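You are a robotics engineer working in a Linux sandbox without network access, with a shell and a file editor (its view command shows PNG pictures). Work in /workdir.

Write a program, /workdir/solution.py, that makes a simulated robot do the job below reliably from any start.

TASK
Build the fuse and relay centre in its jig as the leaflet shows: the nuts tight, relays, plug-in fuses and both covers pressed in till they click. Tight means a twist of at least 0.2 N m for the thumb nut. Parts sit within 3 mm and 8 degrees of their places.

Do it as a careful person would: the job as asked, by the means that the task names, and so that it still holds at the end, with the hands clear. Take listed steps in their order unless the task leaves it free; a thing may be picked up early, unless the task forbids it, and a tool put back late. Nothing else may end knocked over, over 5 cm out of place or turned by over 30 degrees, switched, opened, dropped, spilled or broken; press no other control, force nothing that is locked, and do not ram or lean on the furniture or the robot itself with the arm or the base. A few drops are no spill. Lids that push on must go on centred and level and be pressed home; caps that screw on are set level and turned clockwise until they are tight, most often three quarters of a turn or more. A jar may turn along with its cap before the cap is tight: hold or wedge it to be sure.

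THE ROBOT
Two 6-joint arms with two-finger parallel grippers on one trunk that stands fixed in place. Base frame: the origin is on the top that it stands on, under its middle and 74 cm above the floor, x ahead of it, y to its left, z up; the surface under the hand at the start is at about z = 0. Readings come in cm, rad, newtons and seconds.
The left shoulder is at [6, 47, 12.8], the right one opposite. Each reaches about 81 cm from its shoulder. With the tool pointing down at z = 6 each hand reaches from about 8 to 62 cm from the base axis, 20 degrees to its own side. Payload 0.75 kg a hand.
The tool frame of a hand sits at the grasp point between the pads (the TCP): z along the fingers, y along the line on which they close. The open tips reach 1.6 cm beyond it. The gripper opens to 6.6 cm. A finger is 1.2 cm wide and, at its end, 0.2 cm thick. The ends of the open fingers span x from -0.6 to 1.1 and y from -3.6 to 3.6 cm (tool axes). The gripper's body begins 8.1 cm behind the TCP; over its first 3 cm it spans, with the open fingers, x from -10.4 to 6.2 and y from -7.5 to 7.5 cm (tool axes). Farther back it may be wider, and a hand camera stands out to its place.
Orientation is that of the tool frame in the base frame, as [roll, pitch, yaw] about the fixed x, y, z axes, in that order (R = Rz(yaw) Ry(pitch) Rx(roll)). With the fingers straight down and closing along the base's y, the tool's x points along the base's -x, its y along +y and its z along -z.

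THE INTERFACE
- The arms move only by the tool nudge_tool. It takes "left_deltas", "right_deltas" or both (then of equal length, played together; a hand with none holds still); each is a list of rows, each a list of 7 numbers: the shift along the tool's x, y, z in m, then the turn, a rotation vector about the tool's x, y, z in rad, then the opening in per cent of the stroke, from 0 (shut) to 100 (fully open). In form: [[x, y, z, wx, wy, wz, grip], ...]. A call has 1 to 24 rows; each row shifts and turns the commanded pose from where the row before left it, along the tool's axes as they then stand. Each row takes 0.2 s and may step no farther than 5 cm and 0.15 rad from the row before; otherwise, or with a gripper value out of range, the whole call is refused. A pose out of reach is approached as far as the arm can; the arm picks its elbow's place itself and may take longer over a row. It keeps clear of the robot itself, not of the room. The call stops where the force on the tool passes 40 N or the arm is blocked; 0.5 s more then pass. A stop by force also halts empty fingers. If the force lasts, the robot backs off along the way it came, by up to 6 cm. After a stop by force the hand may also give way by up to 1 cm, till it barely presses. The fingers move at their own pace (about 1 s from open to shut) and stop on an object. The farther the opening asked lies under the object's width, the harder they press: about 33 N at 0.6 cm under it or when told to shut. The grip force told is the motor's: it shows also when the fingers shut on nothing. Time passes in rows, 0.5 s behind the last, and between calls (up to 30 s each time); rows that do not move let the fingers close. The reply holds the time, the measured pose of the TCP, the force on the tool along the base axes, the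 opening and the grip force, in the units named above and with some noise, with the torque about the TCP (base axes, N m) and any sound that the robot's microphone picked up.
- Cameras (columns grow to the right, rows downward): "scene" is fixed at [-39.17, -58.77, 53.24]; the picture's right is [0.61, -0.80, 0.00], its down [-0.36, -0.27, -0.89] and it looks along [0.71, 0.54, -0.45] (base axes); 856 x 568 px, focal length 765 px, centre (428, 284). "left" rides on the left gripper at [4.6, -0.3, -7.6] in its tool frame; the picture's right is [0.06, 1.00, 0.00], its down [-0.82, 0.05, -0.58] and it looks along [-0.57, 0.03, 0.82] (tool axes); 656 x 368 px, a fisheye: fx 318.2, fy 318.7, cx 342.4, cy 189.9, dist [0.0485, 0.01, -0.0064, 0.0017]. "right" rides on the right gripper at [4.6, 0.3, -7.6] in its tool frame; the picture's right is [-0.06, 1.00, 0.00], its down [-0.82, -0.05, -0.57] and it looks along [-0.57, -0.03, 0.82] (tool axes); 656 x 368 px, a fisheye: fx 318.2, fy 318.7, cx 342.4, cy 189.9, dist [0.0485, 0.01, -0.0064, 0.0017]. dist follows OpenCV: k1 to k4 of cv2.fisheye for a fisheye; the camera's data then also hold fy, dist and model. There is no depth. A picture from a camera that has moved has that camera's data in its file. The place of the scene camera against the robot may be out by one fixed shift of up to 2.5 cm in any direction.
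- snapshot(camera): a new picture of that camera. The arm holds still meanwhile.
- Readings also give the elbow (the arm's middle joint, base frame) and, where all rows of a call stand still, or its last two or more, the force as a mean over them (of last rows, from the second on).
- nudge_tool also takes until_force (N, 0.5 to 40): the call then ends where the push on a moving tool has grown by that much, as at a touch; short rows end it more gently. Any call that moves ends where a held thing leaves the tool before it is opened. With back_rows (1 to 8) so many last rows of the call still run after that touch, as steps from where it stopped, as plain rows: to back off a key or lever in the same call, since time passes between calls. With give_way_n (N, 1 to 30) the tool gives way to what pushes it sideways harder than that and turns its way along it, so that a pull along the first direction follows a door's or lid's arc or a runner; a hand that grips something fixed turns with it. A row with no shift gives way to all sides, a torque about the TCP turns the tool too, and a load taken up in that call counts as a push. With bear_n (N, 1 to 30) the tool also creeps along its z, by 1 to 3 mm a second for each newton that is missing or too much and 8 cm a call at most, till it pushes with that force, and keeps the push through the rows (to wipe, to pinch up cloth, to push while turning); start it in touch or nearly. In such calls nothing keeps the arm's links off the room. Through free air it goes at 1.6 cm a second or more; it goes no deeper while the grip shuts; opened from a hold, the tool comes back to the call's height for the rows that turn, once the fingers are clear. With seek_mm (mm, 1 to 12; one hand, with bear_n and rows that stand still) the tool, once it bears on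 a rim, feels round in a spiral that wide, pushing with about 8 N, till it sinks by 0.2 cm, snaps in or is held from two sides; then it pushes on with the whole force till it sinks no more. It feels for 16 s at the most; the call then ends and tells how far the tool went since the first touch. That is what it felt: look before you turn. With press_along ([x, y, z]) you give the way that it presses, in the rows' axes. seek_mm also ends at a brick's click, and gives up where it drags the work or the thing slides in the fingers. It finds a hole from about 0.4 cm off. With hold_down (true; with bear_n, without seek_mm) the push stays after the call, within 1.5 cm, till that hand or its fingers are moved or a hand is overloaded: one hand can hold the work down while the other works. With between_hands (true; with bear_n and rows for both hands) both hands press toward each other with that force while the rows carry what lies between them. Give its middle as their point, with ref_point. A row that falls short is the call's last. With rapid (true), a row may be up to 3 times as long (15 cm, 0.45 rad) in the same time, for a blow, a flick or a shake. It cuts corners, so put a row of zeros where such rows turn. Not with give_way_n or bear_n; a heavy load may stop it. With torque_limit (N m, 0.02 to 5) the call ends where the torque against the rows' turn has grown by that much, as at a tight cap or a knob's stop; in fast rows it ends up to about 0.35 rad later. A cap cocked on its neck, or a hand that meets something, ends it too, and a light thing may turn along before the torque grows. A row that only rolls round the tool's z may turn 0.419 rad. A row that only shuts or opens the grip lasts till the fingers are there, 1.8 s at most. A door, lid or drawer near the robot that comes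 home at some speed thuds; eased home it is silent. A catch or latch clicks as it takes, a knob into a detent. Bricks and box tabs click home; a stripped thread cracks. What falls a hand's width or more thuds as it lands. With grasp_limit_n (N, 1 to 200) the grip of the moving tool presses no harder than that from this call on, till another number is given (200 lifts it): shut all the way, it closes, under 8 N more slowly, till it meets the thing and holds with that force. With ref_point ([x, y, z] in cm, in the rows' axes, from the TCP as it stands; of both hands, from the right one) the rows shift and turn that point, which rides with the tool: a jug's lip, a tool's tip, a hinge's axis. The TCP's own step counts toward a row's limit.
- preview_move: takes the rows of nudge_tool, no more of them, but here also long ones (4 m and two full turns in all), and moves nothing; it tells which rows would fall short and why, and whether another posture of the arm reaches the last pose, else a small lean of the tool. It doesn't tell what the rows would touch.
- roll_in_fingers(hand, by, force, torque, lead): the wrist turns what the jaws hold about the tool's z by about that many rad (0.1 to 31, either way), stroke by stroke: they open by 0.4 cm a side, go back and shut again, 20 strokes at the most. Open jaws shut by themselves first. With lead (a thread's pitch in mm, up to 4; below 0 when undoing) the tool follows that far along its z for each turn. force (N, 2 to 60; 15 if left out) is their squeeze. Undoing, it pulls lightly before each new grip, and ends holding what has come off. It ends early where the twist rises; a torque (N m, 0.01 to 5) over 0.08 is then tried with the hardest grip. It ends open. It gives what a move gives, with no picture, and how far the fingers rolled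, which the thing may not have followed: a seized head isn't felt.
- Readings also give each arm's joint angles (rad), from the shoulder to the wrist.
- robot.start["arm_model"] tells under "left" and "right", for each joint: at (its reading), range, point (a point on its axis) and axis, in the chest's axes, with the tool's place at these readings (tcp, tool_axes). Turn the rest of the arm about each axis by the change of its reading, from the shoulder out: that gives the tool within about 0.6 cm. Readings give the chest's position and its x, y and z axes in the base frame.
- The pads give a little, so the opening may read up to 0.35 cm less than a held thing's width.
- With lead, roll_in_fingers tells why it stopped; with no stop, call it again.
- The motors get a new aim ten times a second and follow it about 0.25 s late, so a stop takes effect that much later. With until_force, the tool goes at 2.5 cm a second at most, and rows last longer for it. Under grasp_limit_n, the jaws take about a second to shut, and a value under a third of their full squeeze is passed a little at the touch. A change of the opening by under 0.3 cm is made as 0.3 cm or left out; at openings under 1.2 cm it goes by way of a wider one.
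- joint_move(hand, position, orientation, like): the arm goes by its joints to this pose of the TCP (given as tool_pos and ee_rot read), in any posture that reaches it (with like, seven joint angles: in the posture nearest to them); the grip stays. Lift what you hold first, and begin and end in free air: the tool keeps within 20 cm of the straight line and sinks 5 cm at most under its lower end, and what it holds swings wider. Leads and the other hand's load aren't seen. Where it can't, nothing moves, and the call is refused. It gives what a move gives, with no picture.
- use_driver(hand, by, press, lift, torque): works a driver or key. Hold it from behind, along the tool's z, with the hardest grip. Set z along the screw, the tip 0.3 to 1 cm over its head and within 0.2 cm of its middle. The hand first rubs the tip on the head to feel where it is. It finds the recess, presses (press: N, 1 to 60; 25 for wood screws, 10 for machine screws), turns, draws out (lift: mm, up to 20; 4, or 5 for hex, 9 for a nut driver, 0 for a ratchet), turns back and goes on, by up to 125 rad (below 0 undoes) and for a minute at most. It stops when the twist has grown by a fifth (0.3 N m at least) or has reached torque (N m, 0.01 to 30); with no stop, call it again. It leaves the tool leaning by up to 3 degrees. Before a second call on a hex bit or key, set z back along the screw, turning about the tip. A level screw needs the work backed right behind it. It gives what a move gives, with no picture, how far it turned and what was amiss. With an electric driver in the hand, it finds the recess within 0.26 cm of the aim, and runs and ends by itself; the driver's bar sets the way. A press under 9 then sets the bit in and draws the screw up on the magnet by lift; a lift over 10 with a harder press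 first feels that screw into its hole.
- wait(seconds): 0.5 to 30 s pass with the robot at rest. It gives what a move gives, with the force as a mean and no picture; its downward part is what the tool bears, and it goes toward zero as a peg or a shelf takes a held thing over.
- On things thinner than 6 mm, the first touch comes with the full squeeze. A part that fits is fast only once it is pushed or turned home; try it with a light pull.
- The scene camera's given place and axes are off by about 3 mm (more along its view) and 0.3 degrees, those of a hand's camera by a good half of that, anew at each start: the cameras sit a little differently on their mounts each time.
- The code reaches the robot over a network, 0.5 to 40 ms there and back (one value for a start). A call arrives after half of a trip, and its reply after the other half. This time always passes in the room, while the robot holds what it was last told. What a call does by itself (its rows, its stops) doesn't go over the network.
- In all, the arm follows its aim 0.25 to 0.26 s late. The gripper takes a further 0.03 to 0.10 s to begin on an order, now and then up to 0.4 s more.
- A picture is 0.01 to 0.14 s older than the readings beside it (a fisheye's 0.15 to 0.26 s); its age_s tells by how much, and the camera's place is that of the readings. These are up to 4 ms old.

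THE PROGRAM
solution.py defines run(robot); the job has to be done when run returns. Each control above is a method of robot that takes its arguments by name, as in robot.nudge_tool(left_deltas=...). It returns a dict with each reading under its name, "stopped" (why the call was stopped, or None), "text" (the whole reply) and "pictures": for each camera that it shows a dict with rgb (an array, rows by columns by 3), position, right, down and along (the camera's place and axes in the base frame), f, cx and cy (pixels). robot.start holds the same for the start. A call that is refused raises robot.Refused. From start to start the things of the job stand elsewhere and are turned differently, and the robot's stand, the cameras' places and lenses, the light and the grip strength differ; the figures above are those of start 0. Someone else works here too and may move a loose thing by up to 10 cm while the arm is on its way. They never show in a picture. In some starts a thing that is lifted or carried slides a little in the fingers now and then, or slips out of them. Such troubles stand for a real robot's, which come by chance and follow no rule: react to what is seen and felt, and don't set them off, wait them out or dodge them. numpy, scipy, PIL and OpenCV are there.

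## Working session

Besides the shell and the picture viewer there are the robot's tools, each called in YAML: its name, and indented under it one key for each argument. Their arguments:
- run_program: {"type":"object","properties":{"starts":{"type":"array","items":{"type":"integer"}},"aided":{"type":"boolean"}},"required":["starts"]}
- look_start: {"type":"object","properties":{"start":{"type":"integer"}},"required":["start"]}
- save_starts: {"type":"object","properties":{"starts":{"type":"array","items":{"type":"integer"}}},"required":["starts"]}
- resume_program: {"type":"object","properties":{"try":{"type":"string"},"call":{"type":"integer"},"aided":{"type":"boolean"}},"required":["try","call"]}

Start 0 reads:
time: 0.0
left_tool_pos: [37.17, 26.68, 22.67]
left_ee_rot: [3.136, -0.009, 3.142]
left_ft_force: [-0.3, 0.0, -0.9]
left_ft_torque: [0.03, 0.01, 0.04]
left_grip_width: 6.6
left_gripper_force: 0.1
left_joint angles: [0.578, 0.049, 0.0, 1.515, 0.002, 1.588, 0.576]
left_elbow: [12.18, 43.01, 42.51]
right_tool_pos: [33.94, -10.04, 22.56]
right_ee_rot: [-3.131, -0.007, -3.14]
right_ft_force: [-0.9, 0.3, -0.9]
right_ft_torque: [0.01, -0.01, 0.02]
right_grip_width: 6.6
right_gripper_force: 0.1
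right_joint angles: [0.923, 0.389, 0.0, 1.04, 0.0, 1.726, 0.922]
right_elbow: [16.2, -33.53, 38.3]
chest position: [-0.0, 0.01, 12.79]
chest axes: [[1.0, 0.0, 0.0], [0.0, 1.0, 0.0], [0.0, 0.0, 1.0]]
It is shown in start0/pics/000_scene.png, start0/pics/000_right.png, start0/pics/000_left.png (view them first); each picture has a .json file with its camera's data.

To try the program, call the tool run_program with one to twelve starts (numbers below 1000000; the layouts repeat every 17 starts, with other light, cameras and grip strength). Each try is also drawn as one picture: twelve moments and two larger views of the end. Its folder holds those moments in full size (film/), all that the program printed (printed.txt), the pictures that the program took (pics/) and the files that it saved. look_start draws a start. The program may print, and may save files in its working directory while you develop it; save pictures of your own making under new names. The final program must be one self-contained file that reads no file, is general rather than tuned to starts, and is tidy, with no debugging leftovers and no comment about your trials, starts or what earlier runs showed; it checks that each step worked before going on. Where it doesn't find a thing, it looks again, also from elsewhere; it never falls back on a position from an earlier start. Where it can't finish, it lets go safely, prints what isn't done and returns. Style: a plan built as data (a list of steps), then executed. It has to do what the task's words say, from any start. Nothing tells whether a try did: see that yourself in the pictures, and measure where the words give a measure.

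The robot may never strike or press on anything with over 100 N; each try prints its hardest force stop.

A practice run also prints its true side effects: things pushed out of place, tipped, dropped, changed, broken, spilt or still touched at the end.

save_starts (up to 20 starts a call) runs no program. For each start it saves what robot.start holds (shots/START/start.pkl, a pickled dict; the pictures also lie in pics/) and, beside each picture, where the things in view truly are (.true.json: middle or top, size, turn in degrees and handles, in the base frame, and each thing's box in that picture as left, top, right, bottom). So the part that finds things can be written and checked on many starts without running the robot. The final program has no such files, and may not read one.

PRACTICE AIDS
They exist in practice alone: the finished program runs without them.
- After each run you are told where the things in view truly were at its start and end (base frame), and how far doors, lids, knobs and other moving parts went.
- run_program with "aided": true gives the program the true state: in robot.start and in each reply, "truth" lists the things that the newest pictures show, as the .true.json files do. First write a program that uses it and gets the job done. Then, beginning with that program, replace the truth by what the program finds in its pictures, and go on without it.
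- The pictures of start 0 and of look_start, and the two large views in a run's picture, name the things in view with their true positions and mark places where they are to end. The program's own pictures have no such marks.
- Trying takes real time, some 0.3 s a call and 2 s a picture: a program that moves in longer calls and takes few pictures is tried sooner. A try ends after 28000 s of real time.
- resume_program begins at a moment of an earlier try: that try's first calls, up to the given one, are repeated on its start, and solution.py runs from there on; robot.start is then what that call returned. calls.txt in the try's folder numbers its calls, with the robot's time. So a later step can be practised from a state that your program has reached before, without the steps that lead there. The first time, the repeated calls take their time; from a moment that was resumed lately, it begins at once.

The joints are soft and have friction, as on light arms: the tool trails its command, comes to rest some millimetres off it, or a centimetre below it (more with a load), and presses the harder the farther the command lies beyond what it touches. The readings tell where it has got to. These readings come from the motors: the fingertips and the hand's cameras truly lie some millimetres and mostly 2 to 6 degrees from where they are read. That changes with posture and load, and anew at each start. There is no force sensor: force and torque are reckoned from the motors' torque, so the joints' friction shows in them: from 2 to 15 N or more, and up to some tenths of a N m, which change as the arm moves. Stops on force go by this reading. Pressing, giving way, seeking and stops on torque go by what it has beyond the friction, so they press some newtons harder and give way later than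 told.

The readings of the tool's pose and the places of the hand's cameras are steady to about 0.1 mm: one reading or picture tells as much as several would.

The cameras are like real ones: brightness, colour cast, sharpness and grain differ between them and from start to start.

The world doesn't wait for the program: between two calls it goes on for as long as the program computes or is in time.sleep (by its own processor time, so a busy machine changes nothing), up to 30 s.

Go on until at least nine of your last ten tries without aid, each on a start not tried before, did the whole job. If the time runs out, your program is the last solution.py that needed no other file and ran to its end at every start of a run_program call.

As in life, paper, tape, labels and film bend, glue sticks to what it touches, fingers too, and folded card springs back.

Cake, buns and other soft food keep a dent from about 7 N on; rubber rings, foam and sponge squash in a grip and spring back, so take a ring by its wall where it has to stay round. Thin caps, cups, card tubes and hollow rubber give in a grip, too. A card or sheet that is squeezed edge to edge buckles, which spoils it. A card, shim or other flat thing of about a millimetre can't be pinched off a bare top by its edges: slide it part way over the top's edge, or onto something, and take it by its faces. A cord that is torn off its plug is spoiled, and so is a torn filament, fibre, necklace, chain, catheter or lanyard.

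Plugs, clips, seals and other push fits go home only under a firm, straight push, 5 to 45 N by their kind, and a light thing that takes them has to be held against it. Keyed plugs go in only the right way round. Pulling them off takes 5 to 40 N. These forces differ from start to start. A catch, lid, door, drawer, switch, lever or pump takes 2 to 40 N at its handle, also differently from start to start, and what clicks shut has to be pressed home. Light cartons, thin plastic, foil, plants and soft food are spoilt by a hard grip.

```bash
cd /workdir; ls -laR . | head -50; cat start0/pics/*.json; nproc; free -g; python3 -c "import cv2, scipy, numpy; print(cv2.__version__, scipy.__version__, numpy.__version__)"
```

```text
.:
total 16
drwxr-xr-x  4 agent agent 4096 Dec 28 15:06 .
drwxr-xr-x 22 root  root  4096 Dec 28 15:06 ..
drwxr-xr-x  2 agent agent 4096 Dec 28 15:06 pics
drwxr-xr-x  3 agent agent 4096 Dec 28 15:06 start0

./pics:
total 8
drwxr-xr-x 2 agent agent 4096 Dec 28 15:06 .
drwxr-xr-x 4 agent agent 4096 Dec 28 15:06 ..

./start0:
total 12
drwxr-xr-x 3 agent agent 4096 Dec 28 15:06 .
drwxr-xr-x 4 agent agent 4096 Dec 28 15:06 ..
drwxr-xr-x 2 agent agent 4096 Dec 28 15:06 pics

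./start0/pics:
total 1376
drwxr-xr-x 2 agent agent   4096 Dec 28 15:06 .
drwxr-xr-x 3 agent agent   4096 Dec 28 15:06 ..
-rw-r--r-- 1 agent agent    267 Jan  1  1970 000_left.json
-rw-r--r-- 1 agent agent 394064 Jan  1  1970 000_left.png
-rw-r--r-- 1 agent agent    269 Jan  1  1970 000_right.json
-rw-r--r-- 1 agent agent 320223 Jan  1  1970 000_right.png
-rw-r--r-- 1 agent agent    197 Jan  1  1970 000_scene.json
-rw-r--r-- 1 agent agent 664109 Jan  1  1970 000_scene.png
{"position": [32.64, 26.4, 30.32], "right": [-0.0617, 0.9981, 0.0033], "down": [0.8215, 0.0488, 0.5682], "along": [0.5669, 0.0377, -0.8229], "f": 318.2, "cx": 342.4, "cy": 189.9, "fy": 318.7, "dist": [0.0485, 0.01, -0.0064, 0.0017], "model": "fisheye", "age_s": 0.21}{"position": [29.53, -9.76, 30.38], "right": [0.0563, 0.9984, -0.0123], "down": [0.8211, -0.0393, 0.5694], "along": [0.568, -0.0421, -0.822], "f": 318.2, "cx": 342.4, "cy": 189.9, "fy": 318.7, "dist": [0.0485, 0.01, -0.0064, 0.0017], "model": "fisheye", "age_s": 0.213}{"position": [-39.17, -58.77, 53.24], "right": [0.6061, -0.7954, 0.0], "down": [-0.3583, -0.2731, -0.8928], "along": [0.7101, 0.5411, -0.4505], "f": 764.9, "cx": 428.0, "cy": 284.0, "age_s": 0.075}2
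               total        used        free      shared  buff/cache   available
Mem:               3           0           3           0           0           3
Swap:              0           0           0
4.12.0 1.16.1 2.3.5
```

View /workdir/start0/pics/000_scene.png

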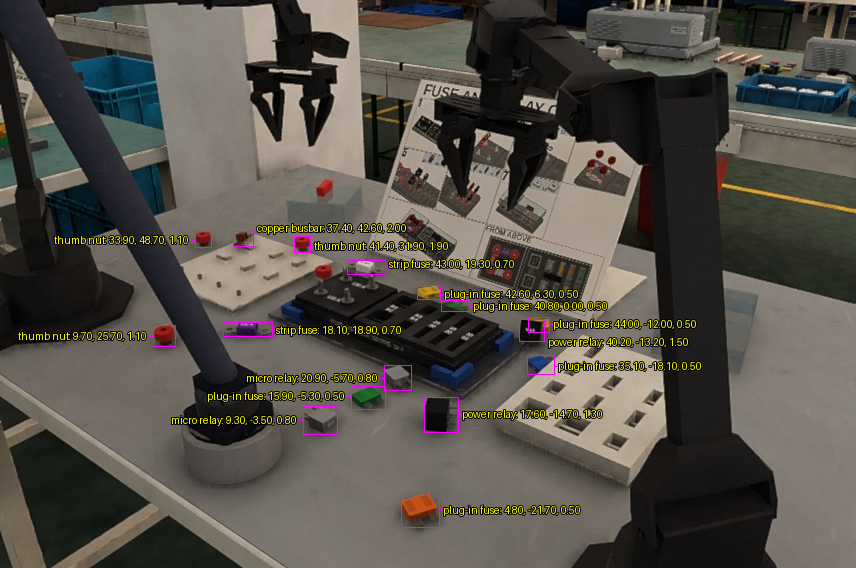

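View /workdir/start0/pics/000_right.png

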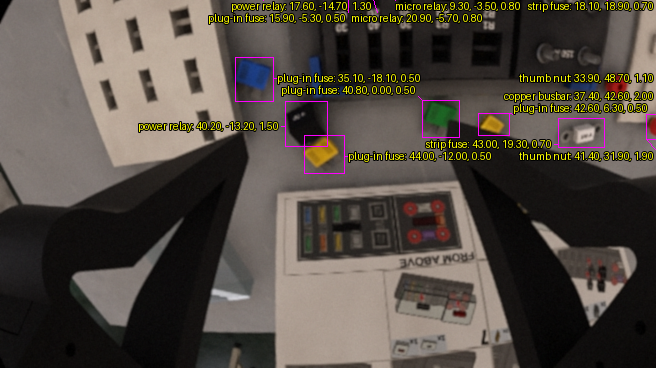

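View /workdir/start0/pics/000_left.png

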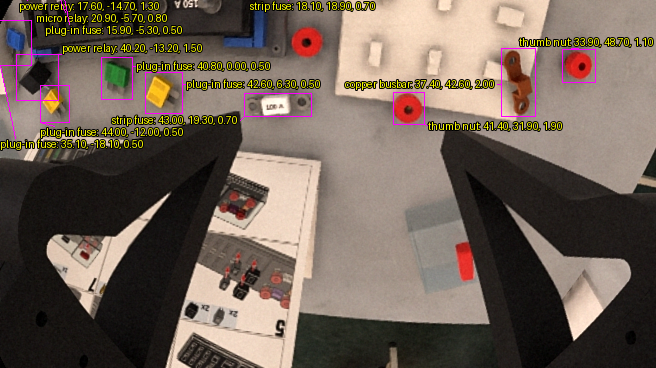

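save_starts:
  starts: [0,1,2,3,4,5,6,7,8,9,10,11,12,13,14,15,16,17,18,19]

```text
shots/0: start.pkl, pics/000_scene.true.json, pics/000_right.true.json, pics/000_left.true.json
shots/1: start.pkl, pics/000_scene.true.json, pics/000_right.true.json, pics/000_left.true.json
shots/2: start.pkl, pics/000_scene.true.json, pics/000_right.true.json, pics/000_left.true.json
shots/3: start.pkl, pics/000_scene.true.json, pics/000_right.true.json, pics/000_left.true.json
shots/4: start.pkl, pics/000_scene.true.json, pics/000_right.true.json, pics/000_left.true.json
shots/5: start.pkl, pics/000_scene.true.json, pics/000_right.true.json, pics/000_left.true.json
shots/6: start.pkl, pics/000_scene.true.json, pics/000_right.true.json, pics/000_left.true.json
shots/7: start.pkl, pics/000_scene.true.json, pics/000_right.true.json, pics/000_left.true.json
shots/8: start.pkl, pics/000_scene.true.json, pics/000_right.true.json, pics/000_left.true.json
shots/9: start.pkl, pics/000_scene.true.json, pics/000_right.true.json, pics/000_left.true.json
shots/10: start.pkl, pics/000_scene.true.json, pics/000_right.true.json, pics/000_left.true.json
shots/11: start.pkl, pics/000_scene.true.json, pics/000_right.true.json, pics/000_left.true.json
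shots/12: start.pkl, pics/000_scene.true.json, pics/000_right.true.json, pics/000_left.true.json
shots/13: start.pkl, pics/000_scene.true.json, pics/000_right.true.json, pics/000_left.true.json
shots/14: start.pkl, pics/000_scene.true.json, pics/000_right.true.json, pics/000_left.true.json
shots/15: start.pkl, pics/000_scene.true.json, pics/000_right.true.json, pics/000_left.true.json
shots/16: start.pkl, pics/000_scene.true.json, pics/000_right.true.json, pics/000_left.true.json
shots/17: start.pkl, pics/000_scene.true.json, pics/000_right.true.json, pics/000_left.true.json
shots/18: start.pkl, pics/000_scene.true.json, pics/000_right.true.json, pics/000_left.true.json
shots/19: start.pkl, pics/000_scene.true.json, pics/000_right.true.json, pics/000_left.true.json
```

look_start:
  start: 1

```text
time: 0.0
left_tool_pos: [35.02, 5.69, 22.47]
left_ee_rot: [3.128, -0.009, 3.141]
left_ft_force: [-0.6, 0.9, -0.1]
left_ft_torque: [-0.05, -0.05, 0.0]
left_grip_width: 6.6
left_gripper_force: 0.1
left_joint angles: [0.958, 0.607, 0.0, 0.679, 0.0, 1.871, 0.956]
left_elbow: [18.6, 29.01, 34.0]
right_tool_pos: [32.63, -26.23, 28.15]
right_ee_rot: [-3.134, -0.007, -3.14]
right_ft_force: [0.7, -0.1, 0.0]
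right_ft_torque: [-0.03, 0.03, -0.01]
right_grip_width: 6.6
right_gripper_force: 0.0
right_joint angles: [0.663, -0.052, 0.0, 1.454, 0.0, 1.751, 0.661]
right_elbow: [9.49, -44.29, 43.11]
chest position: [0.0, 0.0, 12.8]
chest axes: [[1.0, 0.0, 0.0], [0.0, 1.0, 0.0], [0.0, 0.0, 1.0]]
pictures: runs/002_start1/pics/000_scene.png, runs/002_start1/pics/000_right.png, runs/002_start1/pics/000_left.png
```

```bash
cd /workdir; ls . shots/0 shots/0/pics runs/*; cat shots/0/pics/000_scene.true.json; echo; python3 -c "
import pickle
d=pickle.load(open('shots/0/start.pkl','rb'))
for k,v in d.items():
    if k!='pictures': print(k, v)
for k,v in d['pictures'].items():
    print(k,{a:(b if a!='rgb' else b.shape) for a,b in v.items()})
"
```

```text
.:
pics
runs
shots
start0

runs/002_start1:
pics

shots/0:
pics
start.pkl

shots/0/pics:
000_left.json
000_left.png
000_left.true.json
000_right.json
000_right.png
000_right.true.json
000_scene.json
000_scene.png
000_scene.true.json
{"time_s": 0.0, "things": [{"name": "copper busbar", "centre": [37.4, 42.6, 2.0], "size": [2.0, 7.2, 1.4], "yaw": -53.0, "tilt": 17, "foot_top_z": [0.5, 3.5], "box": [233, 231, 253, 246]}, {"name": "strip fuse", "centre": [18.1, 18.9, 0.7], "size": [6.9, 1.8, 1.4], "yaw": -57.0, "tilt": 0, "foot_top_z": [0.0, 1.4], "box": [223, 322, 272, 336]}, {"name": "strip fuse", "centre": [43.0, 19.3, 0.7], "size": [6.9, 1.8, 1.4], "yaw": 100.0, "tilt": 0, "foot_top_z": [0.0, 1.4], "box": [347, 260, 385, 274]}, {"name": "power relay", "centre": [40.2, -13.2, 1.5], "size": [2.6, 2.8, 3.6], "yaw": 21.0, "tilt": 62, "foot_top_z": [-0.5, 3.5], "box": [519, 319, 544, 341]}, {"name": "power relay", "centre": [17.6, -14.7, 1.3], "size": [2.6, 2.8, 3.6], "yaw": -61.0, "tilt": 90, "foot_top_z": [0.0, 2.6], "box": [424, 397, 458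, 432]}, {"name": "micro relay", "centre": [20.9, -5.7, 0.8], "size": [1.5, 2.2, 3.5], "yaw": -111.0, "tilt": 90, "foot_top_z": [0.0, 1.5], "box": [384, 365, 411, 390]}, {"name": "micro relay", "centre": [9.3, -3.5, 0.8], "size": [1.5, 2.2, 3.5], "yaw": 91.0, "tilt": 90, "foot_top_z": [0.0, 1.5], "box": [303, 406, 337, 434]}, {"name": "plug-in fuse", "centre": [44.0, -12.0, 0.5], "size": [0.9, 2.9, 3.4], "yaw": 33.0, "tilt": 90, "foot_top_z": [0.0, 0.9], "box": [528, 317, 549, 332]}, {"name": "plug-in fuse", "centre": [42.6, 6.3, 0.5], "size": [0.9, 2.9, 3.4], "yaw": 58.0, "tilt": 90, "foot_top_z": [0.0, 0.9], "box": [417, 285, 440, 299]}, {"name": "plug-in fuse", "centre": [40.8, 0.0, 0.5], "size": [0.9, 2.9, 3.4], "yaw": -20.0, "tilt": 90, "foot_top_z": [0.0, 0.9], "box": [441, 300, 469, 311]}, {"name": "plug-in fuse", "centre": [15.9, -5.3, 0.5], "size": [0.9, 2.9, 3.4], "yaw": -105.0, "tilt": 90, "foot_top_z": [0.0, 0.9], "box": [351, 386, 385, 409]}, {"name": "plug-in fuse", "centre": [4.8, -21.7, 0.5], "size": [0.9, 2.9, 3.4], "yaw": -119.0, "tilt": 90, "foot_top_z": [0.0, 0.9], "box": [401, 493, 439, 527]}, {"name": "plug-in fuse", "centre": [35.1, -18.1, 0.5], "size": [0.9, 2.9, 3.4], "yaw": -27.0, "tilt": 90, "foot_top_z": [0.0, 0.9], "box": [527, 355, 554, 374]}, {"name": "thumb nut", "centre": [41.4, 31.9, 1.9], "size": [2.6, 2.6, 2.1], "yaw": 162.0, "tilt": 0, "foot_top_z": [0.8, 2.9], "box": [294, 236, 310, 252]}, {"name": "thumb nut", "centre": [33.9, 48.7, 1.1], "size": [2.6, 2.6, 2.1], "yaw": -123.0, "tilt": 0, "foot_top_z": [0.0, 2.1], "box": [195, 231, 211, 247]}, {"name": "thumb nut", "centre": [9.7, 25.7, 1.1], "size": [2.6, 2.6, 2.1], "yaw": -129.0, "tilt": 0, "foot_top_z": [0.0, 2.1], "box": [153, 325, 175, 346]}]}
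stopped None
text time: 0.0
left_tool_pos: [37.17, 26.68, 22.67]
left_ee_rot: [3.136, -0.009, 3.142]
left_ft_force: [-0.3, 0.0, -0.9]
left_ft_torque: [0.03, 0.01, 0.04]
left_grip_width: 6.6
left_gripper_force: 0.1
left_joint angles: [0.578, 0.049, 0.0, 1.515, 0.002, 1.588, 0.576]
left_elbow: [12.18, 43.01, 42.51]
right_tool_pos: [33.94, -10.04, 22.56]
right_ee_rot: [-3.131, -0.007, -3.14]
right_ft_force: [-0.9, 0.3, -0.9]
right_ft_torque: [0.01, -0.01, 0.02]
right_grip_width: 6.6
right_gripper_force: 0.1
right_joint angles: [0.923, 0.389, 0.0, 1.04, 0.0, 1.726, 0.922]
right_elbow: [16.2, -33.53, 38.3]
chest position: [-0.0, 0.01, 12.79]
chest axes: [[1.0, 0.0, 0.0], [0.0, 1.0, 0.0], [0.0, 0.0, 1.0]]
time 0.0
left_tool_pos [37.17, 26.68, 22.67]
left_ee_rot [3.136, -0.009, 3.142]
left_ft_force [-0.3, 0.0, -0.9]
left_ft_torque [0.03, 0.01, 0.04]
left_grip_width 6.6
left_gripper_force 0.1
left_joint angles [0.578, 0.049, 0.0, 1.515, 0.002, 1.588, 0.576]
left_elbow [12.18, 43.01, 42.51]
right_tool_pos [33.94, -10.04, 22.56]
right_ee_rot [-3.131, -0.007, -3.14]
right_ft_force [-0.9, 0.3, -0.9]
right_ft_torque [0.01, -0.01, 0.02]
right_grip_width 6.6
right_gripper_force 0.1
right_joint angles [0.923, 0.389, 0.0, 1.04, 0.0, 1.726, 0.922]
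right_elbow [16.2, -33.53, 38.3]
chest position [-0.0, 0.01, 12.79]
chest axes [[1.0, 0.0, 0.0], [0.0, 1.0, 0.0], [0.0, 0.0, 1.0]]
arm_model {'left': {'at': [0.57701, 0.04904, 0.0, 1.51564, 0.00105, 1.58738, 0.57666], 'range': [[-3.05433, 3.05433], [-1.81514, 1.22173], [0.0, 0.0], [0.03491, 3.10669], [-3.05433, 3.05433], [-1.8326, 2.19911], [-3.05433, 3.05433]], 'point': [[6.0, 47.0, -4.8], [6.0, 47.0, 0.0], [6.0, 47.0, 0.0], [12.22, 42.95, 29.68], [28.98, 32.04, 29.8], [37.36, 26.59, 29.86], [37.26, 26.64, 19.38]], 'axis': [[0.0, 0.0, -1.0], [0.5456, 0.8381, 0.0], [0.0, 0.0, 0.0], [0.5456, 0.8381, 0.0], [-0.8381, 0.5455, -0.006], [0.5456, 0.8381, -0.001], [0.0094, -0.0049, 0.9999]], 'slides': [False, False, False, False, False, False, False], 'tcp': [37.18, 26.68, 9.88], 'tool_axes': [[-1.0, -0.0004, 0.0086], [-0.0004, 1.0, 0.0049], [-0.0086, 0.0049, -1.0]]}, 'right': {'at': [0.92345, 0.38903, 0.0, 1.04022, 0.00035, 1.72543, 0.92084], 'range': [[-3.05433, 3.05433], [-1.81514, 1.22173], [0.0, 0.0], [0.03491, 3.10669], [-3.05433, 3.05433], [-1.8326, 2.19911], [-3.05433, 3.05433]], 'point': [[6.0, -47.0, -4.8], [6.0, -47.0, 0.0], [6.0, -47.0, 0.0], [16.19, -33.53, 25.5], [28.13, -17.73, 28.32], [34.1, -9.83, 29.73], [34.01, -9.94, 19.26]], 'axis': [[0.0, 0.0, 1.0], [-0.7977, 0.6031, 0.0], [0.0, 0.0, 0.0], [-0.7977, 0.6031, 0.0], [0.597, 0.7897, 0.1411], [-0.7977, 0.603, 0.0004], [-0.0082, -0.0102, -0.9999]], 'slides': [False, False, False, False, False, False, False], 'tcp': [33.94, -10.04, 9.76], 'tool_axes': [[-1.0, -0.0018, 0.0074], [-0.0018, 0.9999, -0.0102], [-0.0074, -0.0102, -0.9999]]}}
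scene {'position': array([-39.17, -58.77,  53.24]), 'right': array([ 0.6061, -0.7954,  0.    ]), 'down': array([-0.3583, -0.2731, -0.8928]), 'along': array([ 0.7101,  0.5411, -0.4505]), 'f': 764.9, 'cx': 428.0, 'cy': 284.0, 'age_s': 0.075, 'rgb': (568, 856, 3)}
right {'position': array([29.53, -9.76, 30.38]), 'right': array([ 0.0563,  0.9984, -0.0123]), 'down': array([ 0.8211, -0.0393,  0.5694]), 'along': array([ 0.568 , -0.0421, -0.822 ]), 'f': 318.2, 'cx': 342.4, 'cy': 189.9, 'fy': 318.7, 'dist': array([ 0.0485,  0.01  , -0.0064,  0.0017]), 'model': 'fisheye', 'age_s': 0.213, 'rgb': (368, 656, 3)}
left {'position': array([32.64, 26.4 , 30.32]), 'right': array([-0.0617,  0.9981,  0.0033]), 'down': array([0.8215, 0.0488, 0.5682]), 'along': array([ 0.5669,  0.0377, -0.8229]), 'f': 318.2, 'cx': 342.4, 'cy': 189.9, 'fy': 318.7, 'dist': array([ 0.0485,  0.01  , -0.0064,  0.0017]), 'model': 'fisheye', 'age_s': 0.21, 'rgb': (368, 656, 3)}
```

View /workdir/runs/002_start1/pics/000_scene.png

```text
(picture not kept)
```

```bash
cd /workdir; mkdir -p tmp dev; cat > dev/mont.py <<'E'
import sys, cv2, numpy as np
def mont(files, out, cols, scale=1.0, labels=None):
    ims=[cv2.imread(f) if isinstance(f,str) else f for f in files]
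    ims=[cv2.resize(i,None,fx=scale,fy=scale,interpolation=cv2.INTER_AREA if scale<1 else cv2.INTER_CUBIC) for i in ims]
    h=max(i.shape[0] for i in ims); w=max(i.shape[1] for i in ims)
    rows=(len(ims)+cols-1)//cols
    M=np.zeros((rows*h,cols*w,3),np.uint8)
    for k,i in enumerate(ims):
        i=i.copy()
        if labels: cv2.putText(i,str(labels[k]),(5,18),0,0.55,(0,255,255),2)
        M[k//cols*h:k//cols*h+i.shape[0],k%cols*w:k%cols*w+i.shape[1]]=i
    cv2.imwrite(out,M)
if __name__=='__main__':
    mont(sys.argv[4:],sys.argv[1],int(sys.argv[2]),float(sys.argv[3]),[f.split('/')[-3]+'/'+f.split('/')[-1][:-4] for f in sys.argv[4:]])
E
python3 dev/mont.py tmp/a.png 2 1 shots/{2,3,4,5}/pics/000_scene.png
python3 dev/mont.py tmp/b.png 2 1 shots/{6,7,8,9}/pics/000_scene.png
python3 dev/mont.py tmp/c.png 2 1 shots/{10,11,12,13}/pics/000_scene.png
python3 dev/mont.py tmp/d.png 2 1 shots/{14,15,16,17}/pics/000_scene.png
python3 -c "
import pickle
for s in range(20):
    d=pickle.load(open(f'shots/{s}/start.pkl','rb'))
    p=d['pictures']
    print(s,p['scene']['position'],p['scene']['along'],p['scene']['f'],p['scene']['rgb'].shape,p['left']['rgb'].shape,p['left']['f'],p['left'].get('model'),d['arm_model']['left']['point'][0],d['arm_model']['right']['point'][0],d['chest position'],d['left_grip_width'])
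"
```

```text
0 [-39.17 -58.77  53.24] [ 0.7101  0.5411 -0.4505] 764.9 (568, 856, 3) (368, 656, 3) 318.2 fisheye [6.0, 47.0, -4.8] [6.0, -47.0, -4.8] [-0.0, 0.01, 12.79] 6.6
1 [  1.87  -6.43 114.15] [ 0.1754  0.0083 -0.9845] 628.1 (568, 856, 3) (368, 656, 3) 318.2 fisheye [6.0, 47.0, -4.8] [6.0, -47.0, -4.8] [0.0, 0.0, 12.8] 6.6
2 [-46.96 109.91  67.59] [ 0.5316 -0.7456 -0.4018] 780.3 (568, 856, 3) (368, 656, 3) 318.2 fisheye [6.0, 47.0, -4.8] [6.0, -47.0, -4.8] [0.02, -0.0, 12.79] 6.61
3 [-40.95 147.31  84.21] [ 0.3962 -0.8149 -0.4231] 780.3 (568, 856, 3) (368, 656, 3) 318.2 fisheye [6.0, 47.0, -4.8] [6.0, -47.0, -4.8] [0.01, -0.01, 12.8] 6.6
4 [-10.57   4.93 113.42] [ 0.2907 -0.0443 -0.9558] 700.2 (568, 856, 3) (368, 656, 3) 318.2 fisheye [6.0, 47.0, -4.8] [6.0, -47.0, -4.8] [-0.02, -0.02, 12.79] 6.6
5 [-34.99 119.36  56.42] [ 0.4968 -0.7922 -0.3544] 780.3 (568, 856, 3) (368, 656, 3) 318.2 fisheye [6.0, 47.0, -4.8] [6.0, -47.0, -4.8] [0.02, -0.01, 12.78] 6.6
6 [-43.97 145.67  68.53] [ 0.4559 -0.8307 -0.3194] 780.3 (568, 856, 3) (368, 656, 3) 318.2 fisheye [6.0, 47.0, -4.8] [6.0, -47.0, -4.8] [0.0, 0.02, 12.82] 6.6
7 [-36.77 -82.59  45.54] [ 0.688   0.6442 -0.334 ] 730.1 (568, 856, 3) (368, 656, 3) 318.2 fisheye [6.0, 47.0, -4.8] [6.0, -47.0, -4.8] [0.0, -0.01, 12.81] 6.6
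8 [ -8.61 -11.21 112.89] [ 0.3268  0.0662 -0.9428] 647.2 (568, 856, 3) (368, 656, 3) 318.2 fisheye [6.0, 47.0, -4.8] [6.0, -47.0, -4.8] [0.01, 0.0, 12.79] 6.61
9 [ 32.98 -94.28  38.41] [ 0.0242  0.9468 -0.3208] 780.3 (568, 856, 3) (368, 656, 3) 318.2 fisheye [6.0, 47.0, -4.8] [6.0, -47.0, -4.8] [0.01, 0.0, 12.79] 6.6
10 [-12.71   6.59 115.83] [ 0.3467 -0.0619 -0.9359] 593.5 (568, 856, 3) (368, 656, 3) 318.2 fisheye [6.0, 47.0, -4.8] [6.0, -47.0, -4.8] [-0.01, -0.01, 12.8] 6.6
11 [-42.02  51.13  58.23] [ 0.6773 -0.5642 -0.4722] 780.3 (568, 856, 3) (368, 656, 3) 318.2 fisheye [6.0, 47.0, -4.8] [6.0, -47.0, -4.8] [0.0, 0.01, 12.8] 6.6
12 [-64.55 -95.33  57.69] [ 0.6887  0.6483 -0.3246] 780.3 (568, 856, 3) (368, 656, 3) 318.2 fisheye [6.0, 47.0, -4.8] [6.0, -47.0, -4.8] [0.01, 0.01, 12.81] 6.59
13 [ -1.57 -16.22 112.3 ] [ 0.2004 -0.0043 -0.9797] 552.9 (568, 856, 3) (368, 656, 3) 318.2 fisheye [6.0, 47.0, -4.8] [6.0, -47.0, -4.8] [0.01, -0.0, 12.78] 6.6
14 [-25.28 -89.99  38.98] [ 0.4648  0.839  -0.283 ] 780.3 (568, 856, 3) (368, 656, 3) 318.2 fisheye [6.0, 47.0, -4.8] [6.0, -47.0, -4.8] [0.0, 0.01, 12.79] 6.59
15 [-7.76 87.65 55.71] [ 0.3764 -0.8202 -0.4308] 680.7 (568, 856, 3) (368, 656, 3) 318.2 fisheye [6.0, 47.0, -4.8] [6.0, -47.0, -4.8] [-0.01, -0.02, 12.8] 6.6
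16 [-32.68 -67.64  47.49] [ 0.5855  0.7135 -0.3849] 757.7 (568, 856, 3) (368, 656, 3) 318.2 fisheye [6.0, 47.0, -4.8] [6.0, -47.0, -4.8] [-0.0, -0.01, 12.81] 6.6
17 [-41.02 -58.6   49.67] [ 0.7321  0.5431 -0.4113] 776.3 (568, 856, 3) (368, 656, 3) 318.2 fisheye [6.0, 47.0, -4.8] [6.0, -47.0, -4.8] [0.02, 0.0, 12.8] 6.6
18 [-45.48 -66.08  44.48] [ 0.7516  0.5686 -0.3344] 738.2 (568, 856, 3) (368, 656, 3) 318.2 fisheye [6.0, 47.0, -4.8] [6.0, -47.0, -4.8] [-0.01, 0.0, 12.8] 6.6
19 [-27.49 120.08  67.71] [ 0.3994 -0.8217 -0.4066] 780.3 (568, 856, 3) (368, 656, 3) 318.2 fisheye [6.0, 47.0, -4.8] [6.0, -47.0, -4.8] [0.0, 0.0, 12.79] 6.6
```

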